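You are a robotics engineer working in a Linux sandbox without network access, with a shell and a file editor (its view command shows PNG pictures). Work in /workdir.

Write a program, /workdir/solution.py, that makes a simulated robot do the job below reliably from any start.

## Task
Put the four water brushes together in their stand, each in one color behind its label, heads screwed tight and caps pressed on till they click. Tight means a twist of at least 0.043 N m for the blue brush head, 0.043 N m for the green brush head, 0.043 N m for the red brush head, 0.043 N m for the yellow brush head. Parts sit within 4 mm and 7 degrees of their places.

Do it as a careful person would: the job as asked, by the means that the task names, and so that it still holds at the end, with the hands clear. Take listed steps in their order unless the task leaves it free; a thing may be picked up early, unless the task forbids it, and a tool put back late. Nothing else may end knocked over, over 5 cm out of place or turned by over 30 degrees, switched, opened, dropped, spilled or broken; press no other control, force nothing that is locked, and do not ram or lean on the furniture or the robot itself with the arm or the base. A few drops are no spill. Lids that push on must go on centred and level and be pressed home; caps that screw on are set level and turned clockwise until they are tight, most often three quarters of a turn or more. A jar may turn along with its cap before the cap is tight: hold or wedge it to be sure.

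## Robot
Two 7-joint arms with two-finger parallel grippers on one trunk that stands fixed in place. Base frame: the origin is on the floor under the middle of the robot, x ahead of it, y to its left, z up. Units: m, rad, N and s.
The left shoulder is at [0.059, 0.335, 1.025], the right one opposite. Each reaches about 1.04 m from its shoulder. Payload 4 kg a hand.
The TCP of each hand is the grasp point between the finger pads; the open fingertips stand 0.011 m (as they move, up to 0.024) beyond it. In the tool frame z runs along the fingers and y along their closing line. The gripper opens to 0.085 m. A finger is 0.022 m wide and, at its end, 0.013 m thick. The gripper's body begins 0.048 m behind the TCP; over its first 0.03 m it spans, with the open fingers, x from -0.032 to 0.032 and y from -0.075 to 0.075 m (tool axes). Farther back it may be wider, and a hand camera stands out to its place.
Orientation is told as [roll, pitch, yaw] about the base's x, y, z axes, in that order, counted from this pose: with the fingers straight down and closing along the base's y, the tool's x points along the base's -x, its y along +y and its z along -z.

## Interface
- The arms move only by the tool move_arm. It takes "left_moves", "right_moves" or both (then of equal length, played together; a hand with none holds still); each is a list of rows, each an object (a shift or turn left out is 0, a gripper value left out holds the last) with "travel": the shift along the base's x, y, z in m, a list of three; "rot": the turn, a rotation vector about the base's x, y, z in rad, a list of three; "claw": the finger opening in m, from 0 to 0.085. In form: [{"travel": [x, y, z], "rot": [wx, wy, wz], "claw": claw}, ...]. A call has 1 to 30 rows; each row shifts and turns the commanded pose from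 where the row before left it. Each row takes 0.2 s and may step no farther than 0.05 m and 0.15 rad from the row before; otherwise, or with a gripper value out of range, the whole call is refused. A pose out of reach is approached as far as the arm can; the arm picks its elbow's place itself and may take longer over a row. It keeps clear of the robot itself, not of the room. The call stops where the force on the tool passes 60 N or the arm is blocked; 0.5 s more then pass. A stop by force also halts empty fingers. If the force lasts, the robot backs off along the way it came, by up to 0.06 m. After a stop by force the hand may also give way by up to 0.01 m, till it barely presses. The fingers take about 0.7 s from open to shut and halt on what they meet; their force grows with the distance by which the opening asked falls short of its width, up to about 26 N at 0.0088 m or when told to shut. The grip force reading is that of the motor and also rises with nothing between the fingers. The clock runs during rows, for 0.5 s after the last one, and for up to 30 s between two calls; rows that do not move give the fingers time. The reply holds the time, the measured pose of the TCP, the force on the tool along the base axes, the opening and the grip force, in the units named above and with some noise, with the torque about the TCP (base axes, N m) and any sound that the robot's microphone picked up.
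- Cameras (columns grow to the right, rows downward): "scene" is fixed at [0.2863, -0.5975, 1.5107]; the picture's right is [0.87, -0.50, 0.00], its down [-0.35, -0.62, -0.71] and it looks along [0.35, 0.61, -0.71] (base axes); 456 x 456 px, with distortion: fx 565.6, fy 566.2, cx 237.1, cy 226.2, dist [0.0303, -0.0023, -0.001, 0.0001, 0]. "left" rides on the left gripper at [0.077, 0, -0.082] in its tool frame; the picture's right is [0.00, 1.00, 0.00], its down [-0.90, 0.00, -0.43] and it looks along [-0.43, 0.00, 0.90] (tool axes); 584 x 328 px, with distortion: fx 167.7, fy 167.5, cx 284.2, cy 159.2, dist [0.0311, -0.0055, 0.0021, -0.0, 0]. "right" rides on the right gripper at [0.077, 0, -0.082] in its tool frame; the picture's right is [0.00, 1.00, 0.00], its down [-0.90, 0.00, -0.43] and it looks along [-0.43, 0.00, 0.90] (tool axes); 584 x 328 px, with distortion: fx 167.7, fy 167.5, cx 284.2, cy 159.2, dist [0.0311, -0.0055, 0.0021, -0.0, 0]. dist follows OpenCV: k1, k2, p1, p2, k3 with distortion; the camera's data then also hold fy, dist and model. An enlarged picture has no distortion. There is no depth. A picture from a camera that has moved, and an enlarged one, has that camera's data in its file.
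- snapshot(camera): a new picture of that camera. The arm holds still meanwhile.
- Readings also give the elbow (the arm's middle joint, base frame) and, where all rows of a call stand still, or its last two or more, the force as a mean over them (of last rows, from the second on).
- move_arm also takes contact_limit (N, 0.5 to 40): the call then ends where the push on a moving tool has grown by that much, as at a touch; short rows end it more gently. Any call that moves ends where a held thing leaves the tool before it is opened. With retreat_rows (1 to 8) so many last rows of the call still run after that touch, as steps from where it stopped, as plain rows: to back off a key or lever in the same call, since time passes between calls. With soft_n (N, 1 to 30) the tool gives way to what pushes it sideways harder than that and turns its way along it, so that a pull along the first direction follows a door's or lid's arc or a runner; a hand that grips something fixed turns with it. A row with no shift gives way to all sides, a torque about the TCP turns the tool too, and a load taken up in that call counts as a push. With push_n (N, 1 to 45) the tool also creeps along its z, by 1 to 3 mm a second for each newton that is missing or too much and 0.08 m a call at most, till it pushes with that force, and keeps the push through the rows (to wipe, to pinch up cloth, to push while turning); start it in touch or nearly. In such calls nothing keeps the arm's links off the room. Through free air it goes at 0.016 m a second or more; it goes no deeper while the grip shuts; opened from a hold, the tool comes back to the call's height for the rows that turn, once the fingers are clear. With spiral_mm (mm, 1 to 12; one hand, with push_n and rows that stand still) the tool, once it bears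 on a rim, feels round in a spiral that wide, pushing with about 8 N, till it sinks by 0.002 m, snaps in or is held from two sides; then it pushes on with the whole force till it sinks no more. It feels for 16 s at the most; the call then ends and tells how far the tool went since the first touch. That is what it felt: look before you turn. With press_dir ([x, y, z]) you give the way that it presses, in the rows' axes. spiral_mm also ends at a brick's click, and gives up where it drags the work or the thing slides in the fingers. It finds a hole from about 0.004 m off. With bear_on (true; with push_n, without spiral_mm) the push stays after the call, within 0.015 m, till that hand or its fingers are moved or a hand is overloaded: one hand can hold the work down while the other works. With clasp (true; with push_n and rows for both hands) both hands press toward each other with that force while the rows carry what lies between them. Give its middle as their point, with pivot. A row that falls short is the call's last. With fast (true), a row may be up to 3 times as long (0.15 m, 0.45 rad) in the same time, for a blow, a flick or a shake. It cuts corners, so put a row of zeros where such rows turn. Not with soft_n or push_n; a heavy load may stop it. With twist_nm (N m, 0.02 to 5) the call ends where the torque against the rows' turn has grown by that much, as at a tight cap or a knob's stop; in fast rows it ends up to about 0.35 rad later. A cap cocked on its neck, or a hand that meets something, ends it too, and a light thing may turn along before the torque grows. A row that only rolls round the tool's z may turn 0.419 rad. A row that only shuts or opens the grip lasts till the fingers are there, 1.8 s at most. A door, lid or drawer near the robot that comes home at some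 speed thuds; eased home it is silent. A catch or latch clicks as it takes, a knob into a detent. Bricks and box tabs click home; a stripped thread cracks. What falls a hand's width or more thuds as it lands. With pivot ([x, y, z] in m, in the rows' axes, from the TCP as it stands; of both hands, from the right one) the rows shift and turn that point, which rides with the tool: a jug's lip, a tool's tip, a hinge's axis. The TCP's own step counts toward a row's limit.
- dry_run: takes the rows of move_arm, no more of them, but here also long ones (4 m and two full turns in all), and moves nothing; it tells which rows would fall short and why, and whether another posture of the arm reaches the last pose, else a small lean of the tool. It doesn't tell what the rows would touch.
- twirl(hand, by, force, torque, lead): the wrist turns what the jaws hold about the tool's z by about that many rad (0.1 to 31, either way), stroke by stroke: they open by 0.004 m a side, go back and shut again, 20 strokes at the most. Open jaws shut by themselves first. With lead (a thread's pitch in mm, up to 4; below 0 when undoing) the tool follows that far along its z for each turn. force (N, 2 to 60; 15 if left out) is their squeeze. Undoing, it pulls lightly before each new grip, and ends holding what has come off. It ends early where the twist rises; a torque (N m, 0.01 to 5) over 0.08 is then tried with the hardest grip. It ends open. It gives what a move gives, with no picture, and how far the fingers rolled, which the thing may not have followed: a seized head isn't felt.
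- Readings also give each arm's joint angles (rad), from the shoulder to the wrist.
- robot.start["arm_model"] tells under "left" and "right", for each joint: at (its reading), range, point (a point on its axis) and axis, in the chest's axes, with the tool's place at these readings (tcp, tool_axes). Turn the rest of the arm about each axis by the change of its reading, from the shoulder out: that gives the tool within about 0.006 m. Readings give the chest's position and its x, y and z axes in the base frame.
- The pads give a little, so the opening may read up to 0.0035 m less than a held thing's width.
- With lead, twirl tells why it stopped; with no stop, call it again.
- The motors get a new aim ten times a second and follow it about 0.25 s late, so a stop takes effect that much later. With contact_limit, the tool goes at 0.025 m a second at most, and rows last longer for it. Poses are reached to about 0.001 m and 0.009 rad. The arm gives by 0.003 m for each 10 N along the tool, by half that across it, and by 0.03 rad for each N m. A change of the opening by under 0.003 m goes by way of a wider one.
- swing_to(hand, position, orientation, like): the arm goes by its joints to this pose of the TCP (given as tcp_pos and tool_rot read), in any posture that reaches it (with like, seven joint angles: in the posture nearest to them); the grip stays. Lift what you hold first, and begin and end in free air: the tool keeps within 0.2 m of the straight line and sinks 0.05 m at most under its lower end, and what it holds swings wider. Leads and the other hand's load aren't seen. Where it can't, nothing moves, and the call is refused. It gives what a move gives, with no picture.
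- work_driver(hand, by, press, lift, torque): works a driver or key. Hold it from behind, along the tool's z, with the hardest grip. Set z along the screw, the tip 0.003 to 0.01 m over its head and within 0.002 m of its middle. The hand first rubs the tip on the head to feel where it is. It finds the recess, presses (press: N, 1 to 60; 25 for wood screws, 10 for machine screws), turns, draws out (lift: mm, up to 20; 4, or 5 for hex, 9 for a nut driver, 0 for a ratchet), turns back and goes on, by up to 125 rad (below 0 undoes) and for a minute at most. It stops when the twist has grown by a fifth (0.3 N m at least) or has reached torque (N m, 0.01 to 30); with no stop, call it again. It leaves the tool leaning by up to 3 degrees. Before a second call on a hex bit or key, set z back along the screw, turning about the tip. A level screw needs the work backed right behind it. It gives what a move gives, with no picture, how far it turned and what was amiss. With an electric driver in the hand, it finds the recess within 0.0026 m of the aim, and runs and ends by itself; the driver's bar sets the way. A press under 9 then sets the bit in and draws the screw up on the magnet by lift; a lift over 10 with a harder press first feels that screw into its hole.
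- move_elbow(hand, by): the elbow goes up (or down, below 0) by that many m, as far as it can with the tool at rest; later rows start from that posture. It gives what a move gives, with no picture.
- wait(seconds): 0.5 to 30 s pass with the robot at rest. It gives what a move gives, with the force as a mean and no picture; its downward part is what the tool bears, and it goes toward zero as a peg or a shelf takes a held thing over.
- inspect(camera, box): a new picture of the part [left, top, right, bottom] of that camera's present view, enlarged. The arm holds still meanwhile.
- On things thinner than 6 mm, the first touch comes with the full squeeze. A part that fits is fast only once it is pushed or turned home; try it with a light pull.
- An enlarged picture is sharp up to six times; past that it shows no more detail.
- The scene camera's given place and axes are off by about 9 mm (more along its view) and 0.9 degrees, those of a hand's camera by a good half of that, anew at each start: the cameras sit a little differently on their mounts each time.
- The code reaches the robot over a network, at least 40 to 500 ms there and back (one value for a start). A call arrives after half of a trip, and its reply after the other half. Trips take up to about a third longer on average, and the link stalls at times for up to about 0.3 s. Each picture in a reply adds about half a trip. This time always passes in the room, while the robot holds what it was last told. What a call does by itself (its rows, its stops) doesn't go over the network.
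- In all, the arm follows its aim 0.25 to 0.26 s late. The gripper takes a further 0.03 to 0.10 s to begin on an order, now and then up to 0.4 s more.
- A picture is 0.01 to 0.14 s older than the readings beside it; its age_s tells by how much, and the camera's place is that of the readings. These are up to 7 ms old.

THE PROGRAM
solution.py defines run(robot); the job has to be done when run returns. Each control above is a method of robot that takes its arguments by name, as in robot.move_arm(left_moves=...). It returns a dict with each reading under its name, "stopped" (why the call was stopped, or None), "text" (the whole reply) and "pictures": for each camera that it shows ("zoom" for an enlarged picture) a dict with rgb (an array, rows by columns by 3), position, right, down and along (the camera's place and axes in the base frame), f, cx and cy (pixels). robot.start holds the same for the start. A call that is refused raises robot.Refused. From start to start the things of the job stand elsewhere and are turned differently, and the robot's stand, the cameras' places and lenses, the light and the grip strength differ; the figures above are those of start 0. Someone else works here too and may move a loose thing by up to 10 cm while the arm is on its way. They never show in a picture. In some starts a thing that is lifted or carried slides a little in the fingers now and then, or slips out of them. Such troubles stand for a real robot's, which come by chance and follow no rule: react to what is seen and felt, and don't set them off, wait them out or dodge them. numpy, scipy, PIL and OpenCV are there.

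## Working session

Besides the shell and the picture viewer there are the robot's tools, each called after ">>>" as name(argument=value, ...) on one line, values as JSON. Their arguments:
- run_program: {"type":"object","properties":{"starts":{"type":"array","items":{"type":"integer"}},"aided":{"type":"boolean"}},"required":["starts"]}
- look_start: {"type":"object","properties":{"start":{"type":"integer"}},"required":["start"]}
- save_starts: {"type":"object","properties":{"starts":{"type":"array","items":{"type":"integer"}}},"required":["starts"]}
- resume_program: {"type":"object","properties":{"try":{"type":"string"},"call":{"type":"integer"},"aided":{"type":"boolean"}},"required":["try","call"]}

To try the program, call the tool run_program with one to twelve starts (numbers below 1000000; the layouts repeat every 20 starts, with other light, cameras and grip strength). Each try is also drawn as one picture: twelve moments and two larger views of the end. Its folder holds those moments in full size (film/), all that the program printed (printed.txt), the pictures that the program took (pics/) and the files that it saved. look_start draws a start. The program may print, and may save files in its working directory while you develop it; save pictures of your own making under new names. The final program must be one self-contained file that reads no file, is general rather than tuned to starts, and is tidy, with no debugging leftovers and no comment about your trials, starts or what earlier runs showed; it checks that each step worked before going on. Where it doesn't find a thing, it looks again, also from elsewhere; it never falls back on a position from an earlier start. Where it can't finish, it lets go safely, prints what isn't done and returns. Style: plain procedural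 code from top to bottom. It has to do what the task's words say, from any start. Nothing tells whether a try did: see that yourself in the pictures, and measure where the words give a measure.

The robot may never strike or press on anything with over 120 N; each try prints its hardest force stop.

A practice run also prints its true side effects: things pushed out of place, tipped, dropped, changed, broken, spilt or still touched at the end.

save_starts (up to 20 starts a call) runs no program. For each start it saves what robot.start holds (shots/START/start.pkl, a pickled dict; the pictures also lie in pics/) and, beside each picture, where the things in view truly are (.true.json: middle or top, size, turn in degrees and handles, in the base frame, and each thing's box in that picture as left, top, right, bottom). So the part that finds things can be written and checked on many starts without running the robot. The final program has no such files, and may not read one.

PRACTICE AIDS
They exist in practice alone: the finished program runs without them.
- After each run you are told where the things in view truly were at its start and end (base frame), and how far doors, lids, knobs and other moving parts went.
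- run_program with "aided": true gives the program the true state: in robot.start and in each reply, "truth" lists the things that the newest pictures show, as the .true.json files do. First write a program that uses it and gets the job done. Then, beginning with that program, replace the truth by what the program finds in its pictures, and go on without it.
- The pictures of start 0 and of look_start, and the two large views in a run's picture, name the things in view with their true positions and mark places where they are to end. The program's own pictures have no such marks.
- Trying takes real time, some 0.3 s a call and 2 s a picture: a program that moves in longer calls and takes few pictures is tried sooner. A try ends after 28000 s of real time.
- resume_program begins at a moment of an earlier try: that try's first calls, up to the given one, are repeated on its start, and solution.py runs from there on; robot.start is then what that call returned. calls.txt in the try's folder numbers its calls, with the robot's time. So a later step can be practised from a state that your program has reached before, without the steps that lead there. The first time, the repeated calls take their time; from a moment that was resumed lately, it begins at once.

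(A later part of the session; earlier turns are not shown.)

View /workdir/v/a.png

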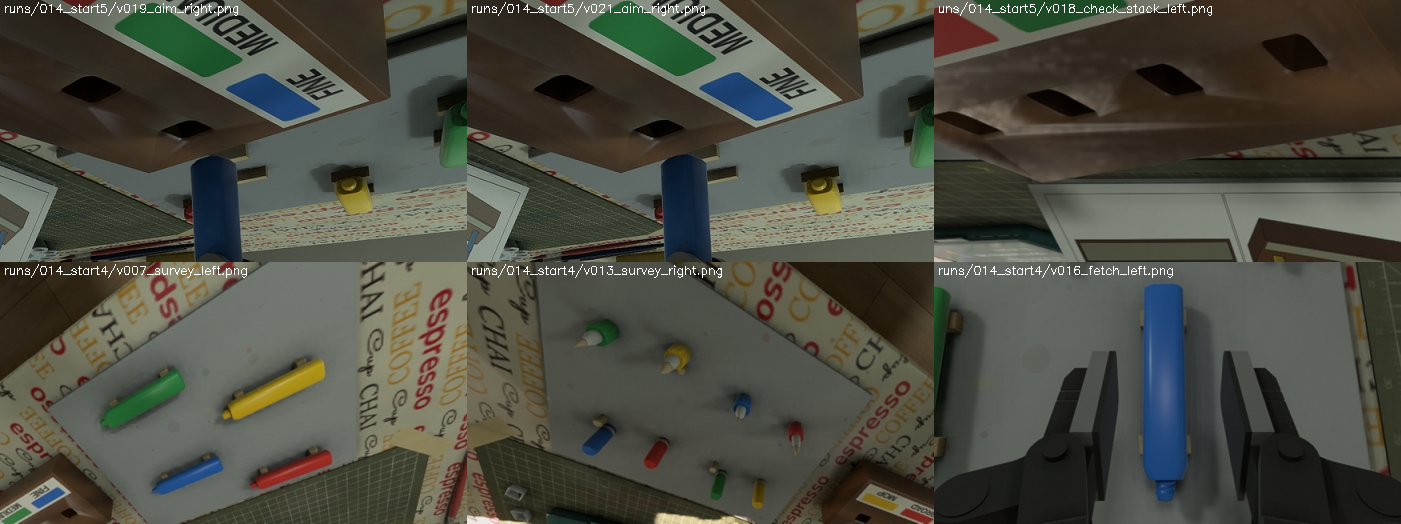

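```bash
cd /workdir && grep -n "" runs/014_start4/log.txt | sed -n '/v015_find/,/MOUNT barrel blue 3/p' | sed -e 's/F \[[^]]*\] M \[[^]]*\]//' -e "s/{'hand.*} p/p/" | cut -c1-200; grep -c RAISED runs/014_*/log.txt; grep "dry_run" runs/014_*/log.txt | cut -c1-330 | head -5; grep "swing_to \[" runs/014_*/log.txt | grep -v "\] *$" | sed -e "s/{'hand.*} p/p/" | cut -c1-300 | head -5
```

```text
84:[ 114.9]    VIEW v015_find_part_left
85:[ 114.9]    # spot_parts (1.0s) 
86:        barrel blue mid [606.2, 250.1, 782.8] axis [-0.01, -1.0, 0.0] floor 8.0 score 0.82 true ([0.605, 0.251, 0.782], [0.776, 0.789], 90, 0.0)
87:[ 114.9]    # choose_grip (0.1s) ('left', [606.0, 233.2, 794.3], -91, 'tilt', -43, 'peg', 0.0, 'room', 23.0)
88:[ 117.8] 65 move_arm ['hover_over', 'set_opening'] left 1 {} p [0.595  0.1964 0.8784] yaw -45 tilt 40  w 0.0324 j [-0.0, 0.6, 0.0, 2.0, -1.5, 0.5, -1.0]  
89:[ 119.1] 66 move_arm ['hover_over', 'travel'] left 2 {} p [0.5949 0.1937 0.9337] yaw -45 tilt 40  w 0.0324 j [0.0, 0.4, 0.1, 2.0, -1.2, 0.6, -1.3]  
90:[ 124.4] 68 move_arm ['travel', 'hurry'] left 22 {'fast': True} p [0.6062 0.2368 0.9344] yaw -90 tilt -43  w 0.0324 j [0.8, 1.0, 0.6, 1.1, 0.2, 1.5, -1.9]  
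91:[ 126.9] 69 swing_to ['travel', 'swing'] left 0 p [0.6063 0.2332 0.9347] yaw -91 tilt -43  w 0.0324 j [0.5, 0.9, -0.0, 1.0, 0.7, 1.6, -2.2]  
92:[ 128.4] 70 move_arm ['hover_over', 'travel'] left 4 {} p [0.6069 0.2325 0.8514] yaw -91 tilt -43  w 0.0324 j [0.5, 1.0, 0.0, 1.1, 0.6, 1.5, -2.3]  
93:[ 128.4] 71 inspect ['fetch', 'picture'] left {'camera': 'left', 'box': [193, 144, 377, 248]} 
94:[ 128.4]    VIEW v016_fetch_left
95:[ 131.7] 72 move_arm ['fetch', 'close_on'] left 6 {'contact_limit': 4} p [0.6041 0.2349 0.7924] yaw -91 tilt -43  w 0.0324 j [0.5, 1.1, -0.0, 1.1, 0.7, 1.4, -2.4]  
96:[ 132.9] 73 move_arm ['close_on', 'settle'] left 1 {} p [0.6053 0.2325 0.7942] yaw -91 tilt -43  w 0.0324 j [0.5, 1.1, -0.0, 1.1, 0.7, 1.4, -2.4]  
97:[ 133.8] 74 move_arm ['close_on', 'settle'] left 1 {} p [0.6057 0.2339 0.794 ] yaw -91 tilt -43  w 0.0324 j [0.5, 1.1, -0.0, 1.1, 0.7, 1.4, -2.4]  
98:[ 134.7] 75 move_arm ['close_on', 'settle'] left 1 {} p [0.6061 0.233  0.7944] yaw -91 tilt -43  w 0.0324 j [0.5, 1.1, -0.0, 1.1, 0.7, 1.4, -2.4]  
99:[ 135.8] 76 move_arm ['close_on', 'set_opening'] left 1 {} p [0.6061 0.2331 0.7943] yaw -91 tilt -43  w 0.0179 j [0.5, 1.1, -0.0, 1.1, 0.7, 1.4, -2.4]  
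100:[ 137.3] 77 move_arm ['mount', 'fetch'] left 4 {} p [0.607 0.231 0.824] yaw -91 tilt -43  w 0.0179 j [0.5, 1.1, 0.0, 1.1, 0.6, 1.4, -2.3]  
101:[ 137.3] >> blue barrel: the right camera finds no place to look from
102:[ 137.3] === MOUNT barrel blue 1
103:[ 139.8] 78 move_arm ['look', 'travel'] left 4 {} p [0.6056 0.2332 0.9616] yaw -91 tilt -43  w 0.0179 j [0.5, 0.9, -0.0, 1.0, 0.6, 1.6, -2.2]  
104:[ 146.6] 80 move_arm ['travel', 'hurry'] left 29 {'fast': True} p [0.503  0.1147 0.9659] yaw -45 tilt 50  w 0.0179 j [-0.7, 0.7, -1.3, 2.3, -0.9, -0.3, -1.6]  
105:[ 146.6] 81 swing_to RAISED swing_to was refused: it found no way there; nothing moved None
106:[ 146.6] >> blue barrel: swing_to was refused: it found no way there; nothing moved
107:[ 146.6] === MOUNT barrel blue 2
108:[ 149.7] 83 move_arm ['travel', 'hurry'] left 8 {'fast': True} p [0.544  0.164  0.9599] yaw -60 tilt 60  w 0.0179 j [-1.0, 1.0, -1.2, 2.1, -0.6, 0.1, -1.4]  
109:[ 149.7] 84 swing_to RAISED swing_to was refused: it found no way there; nothing moved None
110:[ 149.7] >> blue barrel: swing_to was refused: it found no way there; nothing moved
111:[ 149.7] === MOUNT barrel blue 3
runs/014_start4/log.txt:2
runs/014_start5/log.txt:0
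```

```bash
cd /workdir && ls && wc -l src/* && cat build.sh && cat src/a_base.py src/b_motion.py
```

```text
__pycache__
build.sh
cal.py
cal2.py
e.py
lg.sh
mont.py
off.py
pics
plan_test.py
runs
shots
solution.py
src
start0
v
xlib.py
  153 src/a_base.py
  242 src/b_motion.py
  333 src/c_vision.py
  502 src/d_task.py
   75 src/dev.py
   27 src/z_collect.py
   54 src/z_swing.py
 1386 total
#!/bin/bash
# usage: build.sh tail.py... ; builds solution.py from the sources
cd /workdir/src; cat a_base.py b_motion.py c_vision.py "$@" > ../solution.py; python -m py_compile ../solution.py
"""Puts four water brushes together in their stand: all barrels, then all heads, then all caps.

One hand carries a part while the other hand's camera watches from the side. Things are found by
fitting the outlines of their shapes to their colour in the pictures. A pose is a pair
(position, rotation matrix) in the base frame; angles are in degrees.
"""
import itertools

import cv2
import numpy as np
from scipy.ndimage import uniform_filter1d
from scipy.spatial.transform import Rotation

MM = 0.001
AHEAD, ACROSS, UP = np.eye(3)
KINDS = ("barrel", "head", "cap")
OTHER = {"left": "right", "right": "left"}
SIDE = {"left": 1, "right": -1}

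# Hue, hue tolerance and least saturation of each colour.
COLOURS = {"blue": (212, 24, 0.32), "green": (134, 26, 0.34), "red": (2, 13, 0.45), "yellow": (52, 12, 0.54)}

# A part is a stack of convex pieces (coloured or not, rings); a ring is (height, half width,
# half depth, corner radius) in mm. A part's origin is the middle of its bottom end.
SHAPES = {
    "barrel": [(True, [(0, 8, 5.5, 2.6), (1.2, 9, 6.5, 3.6), (77, 9, 6.5, 3.6), (82, 7.3, 5.3, 3)]),
               (True, [(82, 3.8, 3.8, 3.8), (87.2, 3.8, 3.8, 3.8), (90, 3, 3, 3)])],
    "head": [(True, [(0, 6.9, 6.9, 6.9), (1.2, 7.9, 7.9, 7.9), (21.5, 7.9, 7.9, 7.9), (22.5, 6.9, 6.9, 6.9)]),
             (False, [(22.5, 4.3, 4.3, 4.3), (30, 4.3, 4.3, 4.3), (38.7, 1.8, 1.8, 1.8)])],
    "cap": [(True, [(0, 6.75, 6.75, 6.75), (4.5, 6.75, 6.75, 6.75)]),
            (False, [(4.5, 6.75, 6.75, 6.75), (8.8, 6.75, 6.75, 6.75)]),
            (True, [(8.8, 6.75, 6.75, 6.75), (40.5, 6.75, 6.75, 6.75), (42, 5.5, 5.5, 5.5)])],
}
LENGTH = {"barrel": 90 * MM, "head": 54 * MM, "cap": 42 * MM}
WIDTH = {"barrel": 18 * MM, "head": 16 * MM, "cap": 13.5 * MM}
COLOUR_MIDDLE = {"barrel": 43 * MM, "head": 11 * MM, "cap": 25 * MM}
FREE_END = {"barrel": 38 * MM, "head": 3.5 * MM, "cap": 17 * MM}

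# Heights over the floor of a hole at which a part first meets its place, and at which it is home.
MOUTH = {"barrel": 30 * MM, "head": 90 * MM, "cap": 136 * MM}
SEAT = {"barrel": 0.0, "head": 82 * MM, "cap": 104 * MM}
CAUGHT = {"barrel": 6 * MM, "head": 1.3 * MM, "cap": 20 * MM}
TIGHT = 0.043

# How much wider than a part the fingers open, how high over its place a part is looked at, how far
# the open hand rises to get clear of a part, and the tilts of the tool against a part's axis.
GAP, HOVER, WITHDRAWAL = 15 * MM, 14 * MM, 55 * MM
TILTS = [0] + [sign * tilt for tilt in (8, 15, 22, 30, 38, 47, 55, 65, 75, 90, 105) for sign in (1, -1)]

# The stand's frame has its origin in the middle of its top, x along the row and y toward the holes.
STAND_HEIGHT = 42 * MM
SLOTS = np.array([-90, -30, 30, 90]) * MM
LABEL = (24 * MM, 6.5 * MM, 2 * MM)
LABEL_Y, HOLE_Y = -27 * MM, 7 * MM
BOARD, RESTS = 8 * MM, 16 * MM

UPPER_ARM, FOREARM, HAND_LENGTH = 0.4208, 0.3143, 0.3095
JOINT_LOW = np.array([-110, 8, 22, -165, 10, -163])
JOINT_HIGH = np.array([110, 110, 141, 165, 112, 163])
CAMERA_PLACE = np.array([0.077, 0.0, -0.082])
CAMERA_AXES = np.array([[0, 1, 0], [-0.9026, 0, -0.4305], [-0.4305, 0, 0.9026]]).T

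ROBOT = {}      # the link to the robot and the places of its shoulders
READINGS = {}   # the newest readings
MOUNT = {}      # for each hand, how its camera differs from what is told of it
LOAD = {}       # for each hand, the part in it
SCENE = {}      # the table's height, the stand's pose and the order of its labels
LOOSE = {}      # by (kind, colour), the parts that were seen lying or standing about
STACKED = {}    # for each colour, how many parts are in the stand
DONE = set()    # the (kind, colour) that were checked to be home


class Setback(Exception):
    """A step did not come out as it should."""


# ---------------------------------------------------------------- geometry

def turn(axis, degrees):
    return Rotation.from_rotvec(np.radians(degrees) * np.asarray(axis, float)).as_matrix()


def rotvec(rotation):
    return Rotation.from_matrix(rotation).as_rotvec()


def unit(vector):
    return vector / np.linalg.norm(vector)


def arccos(cosine):
    return np.degrees(np.arccos(np.clip(cosine, -1, 1)))


def azimuth(vector):
    return np.degrees(np.arctan2(vector[1], vector[0]))


def direction(bearing, elevation=0.0):
    a, e = np.radians([bearing, elevation])
    return np.array([np.cos(e) * np.cos(a), np.cos(e) * np.sin(a), np.sin(e)])


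def wrap(degrees, period=360):
    return (degrees + period / 2) % period - period / 2


def attitude(yaw, tilt):
    """Tool rotation with level jaws; at yaw 0 a positive tilt points the fingers forward."""
    across, fingers = direction(yaw + 90), direction(yaw, tilt - 90)
    return np.column_stack([direction(yaw + 180, -tilt), across, fingers])


def yaw_of(rotation):
    return azimuth(rotation[:, 1]) - 90


def place(pose, points):
    return pose[0] + np.asarray(points) @ pose[1].T


def compose(a, b):
    return place(a, b[0]), a[1] @ b[1]


def inverse(pose):
    return -pose[0] @ pose[1], pose[1].T


def shifted(pose, shift):
    return pose[0] + shift, pose[1]


def ring(height, half_width, half_depth, corner):
    angles = np.radians(np.arange(6, 360, 12))
    rays = np.column_stack([np.cos(angles), np.sin(angles)])
    outline = np.sign(rays) * [half_width - corner, half_depth - corner] + corner * rays
    return np.column_stack([outline, np.full(len(rays), height)])


def body(kind, above=0.0):
    """The pieces of a part, from this height on."""
    return [(coloured, np.maximum(MM * np.vstack([ring(*r) for r in rings]), [-1, -1, above]))
            for coloured, rings in SHAPES[kind]]


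def label_body(colour):
    return [(True, ring(0, *LABEL) + [SCENE["slots"][colour], LABEL_Y, 0])]


def socket(colour, height=0.0):
    """The upright pose at this height over the floor of a colour's hole."""
    return compose(SCENE["stand"], (np.array([SCENE["slots"][colour], HOLE_Y, height - MOUTH["barrel"]]), np.eye(3)))


# ---------------------------------------------------------------- the hands and the room they need

def tool_pose(hand):
    rotation = Rotation.from_euler("xyz", READINGS[hand + "_tool_rot"]).as_matrix() @ attitude(0, 0)
    return np.array(READINGS[hand + "_tcp_pos"]), rotation


def hand_boxes(opening):
    """Boxes (lower corner, upper corner) in the tool frame that enclose the hand; the pads come first."""
    half, tip = opening / 2, 0.0237 - 0.0127 * (max(opening, 0) / 0.085) ** 2.3
    finger = np.array([[[-0.011, half, tip - 0.0375], [0.011, half + 0.0075, tip]],
                       [[-0.011, half + 0.005, tip - 0.045], [0.011, half + 0.014, tip - 0.006]],
                       [[-0.0195, half, -0.06], [0.0195, half + 0.034, tip - 0.042]]])
    mirrored = finger.copy()
    mirrored[:, :, 1] = -finger[:, ::-1, 1]
    rest = [[[-0.032, -0.06, -0.078], [0.032, 0.06, -0.048]],
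            [[-0.04, -0.06, -0.15], [0.04, 0.06, -0.078]],
            [[0.058, -0.02, -0.12], [0.108, 0.02, -0.068]],
            [[-0.047, -0.048, -0.22], [0.085, 0.048, -0.15]],
            [[-0.047, -0.047, -0.35], [0.047, 0.047, -0.22]]]
    return np.concatenate([np.stack([finger, mirrored], axis=1).reshape(6, 2, 3), rest])


def bulk(hand):
    """The hand's boxes with one more for the part in it."""
    boxes, part = hand_boxes(READINGS[hand + "_width"]), LOAD[hand]
    if part is None:
        return boxes
    ends = place(part["grip"], [0 * UP, LENGTH[part["kind"]] * UP])
    return np.concatenate([boxes, [[ends.min(axis=0) - 0.007, ends.max(axis=0) + 0.007]]])


def lowest(pose, boxes):
    return pose[0][2] + np.minimum(boxes[:, 0] * pose[1][2], boxes[:, 1] * pose[1][2]).sum(axis=1).min()


def balls_at(points, radius):
    return np.column_stack([points, np.full(len(points), radius)])


def part_balls(kind, pose):
    heights = np.arange(0.006, LENGTH[kind] - 0.002, 0.006)
    radii = np.where((kind == "head") & (heights > 0.025), 0.004, WIDTH[kind] / 2)
    return np.column_stack([place(pose, np.outer(heights, UP)), radii])


def hand_balls(pose):
    balls = np.array([[0, 0, 0.005, 0.025], [0, 0.02, -0.04, 0.035], [0, -0.02, -0.04, 0.035],
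                      [0.083, 0, -0.094, 0.03], [0.05, 0, -0.185, 0.05]]
                     + [[0, 0, z, 0.055] for z in np.arange(-0.08, -0.36, -0.04)])
    return np.column_stack([place(pose, balls[:, :3]), balls[:, 3]])


def obstacles(skip=None):
    """Balls (x, y, z, radius) that fill the stand, the leaflet behind it, the brushes and the loose parts."""
    balls = [np.zeros((1, 4))]
    if "stand" in SCENE:
        top = [(x, y, -0.008) for x in np.linspace(-0.119, 0.119, 21) for y in np.linspace(-0.044, 0.044, 8)]
        balls += [balls_at(place(SCENE["stand"], top), 0.008), SCENE["leaflet"]]
        balls += [part_balls(kind, socket(colour, SEAT[kind]))
                  for colour in COLOURS if colour != skip for kind in KINDS[:STACKED[colour]]]
    balls += [part_balls(part["kind"], part["pose"]) for name, part in LOOSE.items() if name != skip]
    return np.vstack(balls)


def clearance(pose, boxes, balls):
    local = place(inverse(pose), balls[:, :3])[:, None]
    beyond = np.maximum(boxes[:, 0] - local, local - boxes[:, 1])
    distance = np.linalg.norm(np.maximum(beyond, 0), axis=2) + np.minimum(beyond.max(axis=2), 0)
    return (distance.min(axis=1) - balls[:, 3]).min()


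def posture(hand, pose):
    """The angles of the joints 1, 2 and 4 to 7 that reach a pose with the elbow at its highest."""
    wrist = pose[0] - HAND_LENGTH * pose[1][:, 2] - ROBOT[hand + " shoulder"]
    span = np.linalg.norm(wrist)
    lean = arccos(wrist[2] / span) - arccos((span ** 2 + UPPER_ARM ** 2 - FOREARM ** 2) / (2 * span * UPPER_ARM))
    bend = arccos((span ** 2 - UPPER_ARM ** 2 - FOREARM ** 2) / (2 * UPPER_ARM * FOREARM))
    local = attitude(azimuth(wrist), 180 - lean - bend).T @ pose[1]
    return np.array([azimuth(wrist), lean, bend,
                     -azimuth(local[:, 2]), arccos(local[2, 2]), azimuth(local[2])])


def pose_at(hand, joints):
    swivel, lean, bend, roll, pitch, spin = joints
    forearm = attitude(swivel, 180 - lean - bend)
    rotation = forearm @ Rotation.from_euler("ZYZ", [-roll, pitch, 180 - spin], degrees=True).as_matrix()
    arm = UPPER_ARM * direction(swivel, 90 - lean) + FOREARM * forearm[:, 2] + HAND_LENGTH * rotation[:, 2]
    return ROBOT[hand + " shoulder"] + arm, rotation


def joint_angles(hand, joints):
    """A posture as the seven readings of that arm, in degrees."""
    return np.insert(joints, 2, 0) * np.where(np.arange(7) % 2, 1, -SIDE[hand])


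def in_reach(hand, *poses):
    """Whether the arm reaches these poses one after the other."""
    postures = np.array([posture(hand, pose) for pose in poses])
    return ((postures > JOINT_LOW) & (postures < JOINT_HIGH)).all() and (abs(np.diff(postures, axis=0)) < 90).all()


# ---------------------------------------------------------------- moving

def call(control, **arguments):
    """Runs a control of the robot; a refusal or a part that leaves the fingers is a setback."""
    try:
        reply = getattr(ROBOT["link"], control)(**arguments)
    except ROBOT["link"].Refused as refusal:
        raise Setback(f"{control} was refused: {refusal}")
    READINGS.update(reply)
    for hand, part in LOAD.items():
        if part is not None and READINGS[hand + "_width"] < WIDTH[part["kind"]] - 7 * MM:
            LOAD[hand] = None
            SCENE["last seen"][part["kind"], part["colour"]] = tool_pose(hand)[0]
            raise Setback("it left the fingers")
    return reply


def play(hand, rows, may_stop=False, **options):
    for first in range(0, len(rows), 30):
        reply = call("move_arm", **{hand + "_moves": rows[first:first + 30]}, **options)
        if reply["stopped"] and not may_stop:
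            raise Setback(reply["stopped"])
        if reply["stopped"]:
            break
    return reply


def rows_through(poses):
    return [{"travel": (b[0] - a[0]).tolist(), "rot": rotvec(b[1] @ a[1].T).tolist()}
            for a, b in zip(poses, poses[1:])]


def line(start, goal, step):
    shift, spin = goal[0] - start[0], rotvec(goal[1] @ start[1].T)
    count = int(max(np.linalg.norm(shift) / step, np.linalg.norm(spin) / 0.14)) + 1
    return [(start[0] + s * shift, Rotation.from_rotvec(s * spin).as_matrix() @ start[1])
            for s in np.linspace(0, 1, count + 1)]


def move_to(hand, goal, step=0.035, **options):
    return play(hand, rows_through(line(tool_pose(hand), goal, step)), **options)


def move_by(hand, shift, step=0.035, **options):
    return move_to(hand, shifted(tool_pose(hand), shift), step, **options)


def set_opening(hand, opening):
    LOAD[hand] = None
    play(hand, [{"claw": opening}], may_stop=True)


def settle(hand, goal, tolerance, tries=6):
    """Creeps up on a pose; the arm overshoots small corrections, so each takes out only a share."""
    for _ in range(tries):
        now = tool_pose(hand)
        miss, spin = goal[0] - now[0], rotvec(goal[1] @ now[1].T)
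        weighted = np.linalg.norm(miss * [1, 1, 0.4])
        askew = np.linalg.norm(spin) > 0.012
        if weighted < tolerance and not askew:
            return
        share = 0.75 if weighted > 1.5 * MM else 0.5
        move_to(hand, (now[0] + share * miss, Rotation.from_rotvec(0.6 * askew * spin).as_matrix() @ now[1]))


def swing(hand, pose):
    """Goes by the joints to a pose nearby, which also sets the elbow high."""
    orientation = Rotation.from_matrix(pose[1] @ attitude(0, 0).T).as_euler("xyz")
    reply = call("swing_to", hand=hand, position=pose[0].tolist(), orientation=orientation.tolist(),
                 like=np.radians(joint_angles(hand, posture(hand, pose))).tolist())
    if reply["stopped"]:
        raise Setback(reply["stopped"])


def raised(hand, pose, floor, boxes):
    """The pose lifted until all of the hand is over the floor, and drawn into reach."""
    lifted = shifted(pose, max(0, floor - lowest(pose, boxes)) * UP)
    outward = direction(posture(hand, pose)[0])
    choices = (shifted(lifted, step * outward) for step in sorted(np.arange(-15, 16) / 100, key=abs))
    return next((choice for choice in choices if in_reach(hand, choice)), lifted)


def route(hand, goal, least):
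    """The postures of the lowest clear crossing from above the tool to above the goal, or None."""
    start, boxes = tool_pose(hand), bulk(hand)
    balls = np.vstack([obstacles(), hand_balls(tool_pose(OTHER[hand]))])
    for floor in SCENE["table"] + np.arange(least, 0.3, 0.015):
        up, down = raised(hand, start, floor, boxes), raised(hand, goal, floor, boxes)
        first, last = posture(hand, up), posture(hand, down)
        postures = np.linspace(first, last, int(max(abs(last - first) * [1, 1, 1, 0.5, 0.5, 0.2])) + 2)
        crossing = (pose_at(hand, joints) for joints in postures)
        if not all(lowest(pose, boxes) > SCENE["table"] + 0.068 and clearance(pose, boxes, balls) > 0.014
                   for pose in crossing):
            continue
        legs = [[clearance(pose, boxes, balls) for pose in line(end, over, 0.01)]
                for end, over in ((start, up), (goal, down))]
        if in_reach(hand, goal, down) and all(min(leg) > min(leg[0], 0.01) - 0.004 for leg in legs):
            return postures
    return None


def hurry(hand, postures):
    """Follows postures in fast rows, as far as these stay away from where joints line up."""
    regular = postures[(postures[:, 1] > 12) & (postures[:, 4] > 20)]
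    if len(regular) < 10:
        return
    if not np.array_equal(regular[0], postures[0]):
        swing(hand, pose_at(hand, regular[0]))
    change = regular[-1] - regular[0]
    shares = np.linspace(0, 1, int((abs(change) @ [1.5, 1.5, 1, 1, 1, 1]) / 17) + 3)[1:31]
    shares -= 0.3 * np.sin(2 * np.pi * shares) / (2 * np.pi)
    rows = rows_through([tool_pose(hand)] + [pose_at(hand, regular[0] + share * change) for share in shares])
    if "fall short" not in call("dry_run", **{hand + "_moves": rows})["text"]:
        play(hand, rows, fast=True)


def travel(hand, goal):
    """Goes up, across and down to the goal; tells whether there was a clear way."""
    usual = joint_angles(hand, posture(hand, tool_pose(hand)))
    twisted = abs(np.degrees(READINGS[hand + "_joint angles"]) - usual)[4:].max() > 90
    postures = route(hand, goal, 0.25 if twisted else 0.075)
    if postures is None:
        return False
    up, down = pose_at(hand, postures[0]), pose_at(hand, postures[-1])
    if np.linalg.norm(up[0] - tool_pose(hand)[0]) > 3 * MM:
        move_to(hand, up)
    if not twisted:
        hurry(hand, postures)
    swing(hand, down)
    if np.linalg.norm(down[0] - goal[0]) > 2 * MM:
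        move_to(hand, goal, 0.025)
    return True


def park(hand):
    position = np.array([0.46, 0.38 * SIDE[hand], SCENE["table"] + 0.22])
    if not travel(hand, (position, attitude(120 * SIDE[hand], 0))):
        raise Setback(f"the {hand} hand finds no way out")
```

```bash
cd /workdir && cat src/c_vision.py
```

```text
# ---------------------------------------------------------------- pictures

def camera_pose(hand, tool):
    mount = MOUNT[hand]
    nominal = compose(tool, (CAMERA_PLACE, CAMERA_AXES))
    return compose(nominal, (mount[:3], Rotation.from_rotvec(mount[3:6]).as_matrix()))


def eye(view, mount=None):
    mount = MOUNT[view["hand"]] if mount is None else mount
    return compose(view["told"], (mount[:3], Rotation.from_rotvec(mount[3:6]).as_matrix()))


def project(view, points, mount=None):
    mount = MOUNT[view["hand"]] if mount is None else mount
    local = place(inverse(eye(view, mount)), points)
    return view["centre"] + view["f"] * (1 + mount[6]) * local[..., :2] / np.maximum(local[..., 2:], 0.004)


def on_level(view, pixel, height):
    """Where the ray through a pixel meets the level plane at this height."""
    origin, axes = eye(view)
    ray = axes @ np.append((pixel - view["centre"]) / (view["f"] * (1 + MOUNT[view["hand"]][6])), 1)
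    return origin + ray * (height - origin[2]) / min(ray[2], -1e-3)


def pixels_per_metre(view, point):
    return view["f"] / max(place(inverse(eye(view)), point)[2], 0.02)


def make_view(hand, shot, hands):
    axes = Rotation.from_matrix(np.column_stack([shot["right"], shot["down"], shot["along"]])).as_matrix()
    smooth = cv2.GaussianBlur(shot["rgb"].astype(np.float32), (0, 0), 0.8)
    hue, saturation, value = cv2.split(cv2.cvtColor(smooth, cv2.COLOR_RGB2HSV))
    vivid = np.clip((saturation * value - 3) / 4, 0, 1)
    paint = {colour: vivid * np.clip((spread - abs(wrap(hue - middle))) / 5 + 0.5, 0, 1)
             * np.clip((saturation - least) / 0.12 + 0.5, 0, 1)
             for colour, (middle, spread, least) in COLOURS.items()}
    return {"hand": hand, "told": (place(tool_pose(hand), CAMERA_PLACE), axes), "f": shot["f"],
            "centre": np.array([shot["cx"], shot["cy"]]), "smooth": smooth, "paint": paint,
            "wood": (abs(hue - 24) < 20) & (saturation > 0.3), "glare": value > 245, "hands": hands}


def picture(hand, points, margin):
    """An enlarged picture of these points and a margin around them."""
    lens = ROBOT["link"].start["pictures"][hand]
    size = np.array(lens["rgb"].shape[1::-1])
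    around = np.reshape(points, (-1, 1, 3)) + margin * np.vstack([np.eye(3), -np.eye(3)])
    local = place(inverse(camera_pose(hand, tool_pose(hand))), around.reshape(-1, 3))
    pixels = np.clip([lens["cx"], lens["cy"]] + lens["f"] * local[:, :2] / np.maximum(local[:, 2:], 0.02), 0, size)
    half = size * max((np.ptp(pixels, axis=0) / size).max(), 1 / 5.8) / 2
    middle = np.clip((pixels.min(axis=0) + pixels.max(axis=0)) / 2, half, size - half)
    box = [int(round(edge)) for edge in (*(middle - half), *(middle + half))]
    shot = call("inspect", camera=hand, box=box)["pictures"]["zoom"]
    hands = [place(tool_pose(side), list(itertools.product(*box.T)))
             for side in SIDE for box in hand_boxes(READINGS[side + "_width"])[:7]]
    return make_view(hand, shot, hands)


def viewpoints(hand, point, bearing, elevation, distance, leeway):
    """Tool poses from which the camera sees the point above the fingers, the best ones first."""
    now, boxes = posture(hand, tool_pose(hand)), bulk(hand)
    rotations = np.array([attitude(yaw, tilt) for yaw in range(0, 360, 15) for tilt in range(-50, 61, 10)])
    options = []
    for aside, higher, farther in itertools.product(np.linspace(-leeway, leeway, 5), (0, 12, 24), (0, 0.04, 0.08)):
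        outward = direction(bearing + aside, elevation + higher)
        sight = -outward @ rotations @ CAMERA_AXES
        across, down = (sight[:, :2] / np.maximum(sight[:, 2:], 0.01)).T
        for k in np.flatnonzero((abs(across) < 0.8) & (down > -0.6) & (down < -0.15)):
            pose = (point + (distance + farther) * outward - rotations[k] @ CAMERA_PLACE, rotations[k])
            if lowest(pose, boxes) > SCENE["table"] + 0.07 and in_reach(hand, pose):
                joints = posture(hand, pose)
                cost = (abs(aside) / leeway + higher / 14 + farther / 0.05 + across[k] ** 2 + (down[k] + 0.35) ** 2
                        + abs(joints - now).max() / 200 + max(0, 30 - joints[4]) / 20)
                options.append((cost, pose))
    return [pose for _, pose in sorted(options, key=lambda option: option[0])]


def look(hand, point, bearing, elevation, distance, leeway=30, reserved=()):
    """Brings the hand's camera to about this bearing, elevation and distance from the point."""
    boxes = bulk(hand)
    balls = np.vstack([obstacles()] + [hand_balls(pose) for pose in (tool_pose(OTHER[hand]), *reserved)])
    screens = balls[np.linalg.norm(balls[:, :2] - point[:2], axis=1) > 0.03]

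    def suits(pose):
        sight = np.linspace(point, place(pose, CAMERA_PLACE), 25)[4:, None]
        free = (np.linalg.norm(sight - screens[:, :3], axis=2) - screens[:, 3]).min()
        return free > 0.01 and clearance(pose, boxes, balls) > 0.02

    choices = filter(suits, viewpoints(hand, point, bearing, elevation, distance, leeway))
    if not any(travel(hand, pose) for pose in itertools.islice(choices, 12)):
        raise Setback(f"the {hand} camera finds no place to look from")


# ---------------------------------------------------------------- fitting outlines

def sample(image, pixels):
    pixels = np.asarray(pixels, np.float32)
    grid = pixels.reshape(-1, 1, 2) if pixels.ndim == 2 else pixels
    values = cv2.remap(image, grid[..., 0], grid[..., 1], cv2.INTER_LINEAR, borderMode=cv2.BORDER_REPLICATE)
    return values[:, 0] if pixels.ndim == 2 else values


def fill(mask, pixels, value):
    hull = cv2.convexHull(np.clip(pixels, -3000, 3000).astype(np.float32))
    cv2.fillConvexPoly(mask, np.round(hull * 16).astype(np.int32), value, shift=4)


def draw(view, pieces, pose, mount=None):
    """An image of the body: 1 where its colour shows, 2 where another piece does, 3 where a hand hides it."""
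    origin = eye(view)[0]
    mask = np.zeros(view["glare"].shape, np.uint8)
    ranges = [np.linalg.norm(place(pose, points.mean(axis=0)) - origin) for _, points in pieces]
    for k in np.argsort(ranges)[::-1]:
        fill(mask, project(view, place(pose, pieces[k][1]), mount), 1 if pieces[k][0] else 2)
    for corners in view["hands"]:
        ahead = place(inverse(eye(view)), corners)[:, 2].min() > 0.01
        if ahead and np.linalg.norm(corners.mean(axis=0) - origin) < np.mean(ranges) + 0.004:
            fill(mask, project(view, corners), 3)
    mask[:3], mask[-3:], mask[:, :3], mask[:, -3:] = 3, 3, 3, 3
    return mask


def mask_at(mask, pixels):
    columns, rows = np.clip(np.round(pixels).astype(int), 0, np.array(mask.shape[::-1]) - 1).T
    return mask[rows, columns]


def outline(mask, pixels, wanted=1):
    """Spots on the visible outline, as a matrix that blends the corners, with outward normals."""
    corners = np.vstack(pixels)
    blends, normals, first = [], [], 0
    for piece in pixels:
        hull = first + cv2.convexHull(piece.astype(np.float32), returnPoints=False)[:, 0]
        first += len(piece)
        edges = corners[np.roll(hull, -1)] - corners[hull]
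        lengths = np.linalg.norm(edges, axis=1) + 1e-9
        along = np.arange(0, lengths.sum(), max(2.5, lengths.sum() / 150))
        k = np.searchsorted(np.cumsum(lengths)[:-1], along, side="right")
        share = 1 - (np.cumsum(lengths)[k] - along) / lengths[k]
        blend = np.zeros((len(k), len(corners)))
        blend[np.arange(len(k)), hull[k]] = 1 - share
        blend[np.arange(len(k)), np.roll(hull, -1)[k]] += share
        blends.append(blend)
        normals.append(edges[k][:, ::-1] * [1, -1] / lengths[k, None])
    blends, normals = np.vstack(blends), np.vstack(normals)
    ahead, behind = (mask_at(mask, blends @ corners + step * normals) for step in (1.8, -1.8))
    kept = ((ahead == wanted) != (behind == wanted)) & (ahead != 3) & (behind != 3)
    return blends[kept], (normals * np.where(behind == wanted, 1, -1)[:, None])[kept]


def find_edges(view, colour, spots, normals, scale, reach):
    """How far along each normal the colour's edge lies, in pixels, and how sure that is."""
    inner, outer = int(max(2, 1.8 * MM * scale)), int(max(2, MM * scale))
    reach = max(reach * scale, 0.6)
    half = int(2.5 * reach) + inner + 3
    steps = np.arange(-half, half + 1)
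    probes = spots[:, None] + steps[:, None] * normals[:, None]
    slope = np.linalg.norm(np.gradient(sample(view["smooth"], probes), axis=1), axis=2)
    before, after = np.roll(slope, 1, axis=1), np.roll(slope, -1, axis=1)
    weight = (slope >= before) * (slope > after) * slope ** 2 / (slope ** 2 + 12)
    if colour:
        paint = sample(view["paint"][colour], probes)
        inside = np.roll(uniform_filter1d(paint, inner, axis=1), (inner + 1) // 2, axis=1)
        outside = np.roll(uniform_filter1d(paint, outer, axis=1), -(outer // 2 + 2), axis=1)
        weight *= np.clip(2.5 * inside - 0.2, 0, 1) * (1 - outside) ** 2
    found = steps + np.clip(0.5 * (after - before) / (2 * slope - before - after + 1e-6), -0.5, 0.5)
    weight *= np.exp(-0.5 * (found / reach) ** 2) * (abs(steps) < half - inner)
    total = weight.sum(axis=1) + 1e-9
    return (weight * found).sum(axis=1) / total, total / (total + 0.2)


def fit(jobs, arrange, count, reach):
    """Fits unknowns, each of standard deviation 1, so that bodies cover their colour in the views.

    A job is (view, colour, pieces); arrange(unknowns) gives the bodies' pose and the camera's mount.
    """
    def pixels_at(unknowns):
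        pose, mount = arrange(unknowns)
        return [[project(view, place(pose, points), mount) for _, points in pieces] for view, _, pieces in jobs]

    unknowns = np.zeros(count)
    for reach in np.geomspace(reach, 0.18 * MM, 4 + int(2.5 * np.log2(reach / (0.18 * MM)))):
        pose, mount = arrange(unknowns)
        now = pixels_at(unknowns)
        nudged = [pixels_at(unknowns + 0.01 * step) for step in np.eye(count)]
        stiffness, pull = np.eye(count), -unknowns
        for k, (view, colour, pieces) in enumerate(jobs):
            blends, normals = outline(draw(view, pieces, pose, mount), now[k])
            if len(blends) < 5:
                continue
            corners, scale = np.vstack(now[k]), pixels_per_metre(view, place(pose, pieces[0][1].mean(axis=0)))
            offsets, weights = find_edges(view, colour, blends @ corners, normals, scale, reach)
            slopes = np.column_stack([(blends @ (np.vstack(other[k]) - corners) * normals).sum(axis=1) / 0.01
                                      for other in nudged])
            weights *= min(1, 25 / len(weights)) / (0.3 ** 2 + (0.3 * reach * scale) ** 2)
            stiffness = stiffness + slopes.T @ (weights[:, None] * slopes)
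            pull = pull + slopes.T @ (weights * offsets)
        unknowns = unknowns + np.linalg.solve(stiffness, pull)
    return arrange(unknowns)


def fit_pose(jobs, pose, shifts, turns, reach, pivot=None):
    """Fits a pose that is uncertain by these shifts (m) and these turns (degrees) about the pivot."""
    pivot = pose[0] if pivot is None else pivot
    shifts, turns = np.reshape(shifts, (-1, 3)), np.reshape(turns, (-1, 3))

    def arrange(unknowns):
        spin = turn(unknowns[len(shifts):] @ turns, 1)
        return (pivot + unknowns[:len(shifts)] @ shifts + spin @ (pose[0] - pivot), spin @ pose[1]), None

    return fit(jobs, arrange, len(shifts) + len(turns), reach)[0]


def agreement(view, colour, pieces, pose, wanted=1):
    """From 0 to 1: how well the picture shows this body at this pose."""
    pixels = [project(view, place(pose, points)) for _, points in pieces]
    mask = draw(view, pieces, pose)
    mask[view["glare"] & (mask == 1) & (view["paint"][colour] < 0.5)] = 3
    blends, normals = outline(mask, pixels, wanted)
    if len(blends) < 10 or not (mask == wanted).any():
        return 0.0
    scale = pixels_per_metre(view, place(pose, pieces[0][1].mean(axis=0)))
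    sure = find_edges(view, colour if wanted == 1 else None, blends @ np.vstack(pixels), normals, scale, 0.3 * MM)[1]
    share = view["paint"][colour][mask == wanted].mean()
    return min(1, 1.25 * sure.mean()) * (share if wanted == 1 else 1 - share)


def blobs(view, colour, height, thinnest):
    """Whole patches of a colour as (middle, length, bearing, image), laid onto the level plane at this height."""
    shape = np.array(view["glare"].shape[::-1])
    size = int(np.clip(thinnest * pixels_per_metre(view, on_level(view, shape / 2, height)), 1, 15))
    mask = cv2.morphologyEx((view["paint"][colour] > 0.5).astype(np.uint8), cv2.MORPH_OPEN,
                            cv2.getStructuringElement(cv2.MORPH_ELLIPSE, (size, size)))
    found = []
    for contour in cv2.findContours(mask, cv2.RETR_EXTERNAL, cv2.CHAIN_APPROX_SIMPLE)[0]:
        if cv2.contourArea(contour) > 15 and (contour > 1).all() and (contour < shape - 2).all():
            hull = np.array([on_level(view, pixel, height)[:2] for pixel in cv2.convexHull(contour)[:, 0]])
            middle, sides, angle = cv2.minAreaRect(hull.astype(np.float32))
            image = cv2.drawContours(np.zeros_like(mask), [contour], 0, 1, -1) > 0
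            found.append((np.array([*middle, height]), max(sides), angle + 90 * (sides[1] > sides[0]), image))
    return found


# ---------------------------------------------------------------- the stand and the cameras

def stand_agreement(view):
    """The mean agreement of the two labels that show best."""
    return np.mean(sorted(agreement(view, c, label_body(c), SCENE["stand"]) for c in COLOURS)[-2:])


def fit_stand(views, reach):
    """Corrects the stand's pose, and tells whether all the views show it there."""
    jobs = [(view, colour, label_body(colour)) for view in views for colour in COLOURS]
    SCENE["stand"] = fit_pose(jobs, SCENE["stand"], reach * np.eye(3)[:2], 4 * UP, reach)
    return min(stand_agreement(view) for view in views) > 0.45


def spot_stand(view):
    """Looks for the row of four labels with the wooden top behind it, and reads their order."""
    height = SCENE["table"] + STAND_HEIGHT
    marks = [(colour, middle) for colour in COLOURS for middle, length, _, _ in blobs(view, colour, height, 4 * MM)
             if 0.025 < length < 0.07]
    patch = np.array([(x, LABEL_Y + y, 0) for x in np.linspace(-0.02, 0.02, 5) for y in (-0.002, 0.002)])
    top = np.array([(x, y, 0) for x in np.linspace(-0.115, 0.115, 12) for y in (-0.005, 0.025, 0.04)])
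    orders = [tuple(SCENE["slots"])] if "slots" in SCENE else list(itertools.permutations(COLOURS))
    best = (3.1, None, None)
    for (first, a), (second, b) in itertools.permutations(marks, 2):
        for i, j in itertools.combinations(range(4), 2):
            if first == second or abs(np.linalg.norm(b - a) / (SLOTS[j] - SLOTS[i]) - 1) > 0.15:
                continue
            rotation = turn(UP, azimuth(b - a))
            pose = ((a + b) / 2 - rotation @ [(SLOTS[i] + SLOTS[j]) / 2, LABEL_Y, 0], rotation)
            labels = [project(view, place(pose, patch + [slot, 0, 0])) for slot in SLOTS]
            shown = {colour: [sample(view["paint"][colour], label).mean() for label in labels] for colour in COLOURS}
            wood = mask_at(view["wood"], project(view, place(pose, top))).mean()
            for order in orders:
                score = sum(shown[colour][k] for k, colour in enumerate(order)) + wood
                if score > best[0]:
                    best = (score, pose, order)
    if best[1] is not None:
        SCENE["stand"], SCENE["slots"] = best[1], dict(zip(best[2], SLOTS))
        leaflet = [(0.13 + 0.5 * z, y, z - STAND_HEIGHT) for y in np.linspace(-0.2, 0.2, 15)
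                   for z in np.linspace(0, 0.26, 10)]
        SCENE.setdefault("leaflet", balls_at(best[1][0] + leaflet, 0.03))
    return best[1] is not None


def find_stand(hand):
    """Looks down on the table from one place after another until the stand shows."""
    for x, y in ((0.5, 0), (0.56, 0.08), (0.42, -0.05), (0.52, 0.25), (0.52, -0.25)):
        pose = (np.array([x, y + 0.05 * SIDE[hand], SCENE["table"] + 0.3]), attitude(10 * SIDE[hand], 15))
        if travel(hand, raised(hand, pose, 0, bulk(hand))):
            area = [(x + ahead, y + aside, SCENE["table"]) for ahead in (-0.08, 0.24) for aside in (-0.2, 0.2)]
            if spot_stand(picture(hand, area, 0.0)):
                return
    raise Setback("the stand is not to be seen")


def calibration_views(hand):
    views = []
    labels = place(SCENE["stand"], [(slot, LABEL_Y, 0) for slot in SLOTS])
    for yaw, tilt, distance in ((20, 35, 0.2), (100, -22, 0.22), (170, -35, 0.19), (180, 0, 0.25), (265, 45, 0.19)):
        for share in (1, 0.7, 0.4, 0):
            rotation = attitude(yaw * SIDE[hand], share * tilt)
            sight = rotation @ CAMERA_AXES @ [0, -0.33, 0.94]
            pose = (labels.mean(axis=0) - distance * sight - rotation @ CAMERA_PLACE, rotation)
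            pose = raised(hand, pose, SCENE["table"] + 0.09, bulk(hand))
            if posture(hand, pose)[4] > 20 and travel(hand, pose):
                views.append(picture(hand, labels, 0.035))
                break
    return views


def calibrate(hand):
    """Finds how the camera sits on its hand from views of the labels from several sides."""
    for _ in range(3):
        views, stand = calibration_views(hand), SCENE["stand"]

        def arrange(unknowns):
            pose = (stand[0] + unknowns[:3] * [0.01, 0.01, 0.005], turn(UP, 3 * unknowns[3]) @ stand[1])
            return pose, unknowns[4:] * [0.005, 0.005, 0.005, 0.008, 0.008, 0.008, 0.006]

        jobs = [(view, colour, label_body(colour)) for view in views for colour in COLOURS]
        SCENE["stand"], MOUNT[hand] = fit(jobs, arrange, 11, 9 * MM)
        if len(views) >= 4 and min(stand_agreement(view) for view in views) > 0.5:
            SCENE["table"] = SCENE["stand"][0][2] - STAND_HEIGHT
            return
        MOUNT[hand] = np.zeros(7)
        find_stand(hand)
    raise Setback(f"the {hand} camera could not be calibrated")
```

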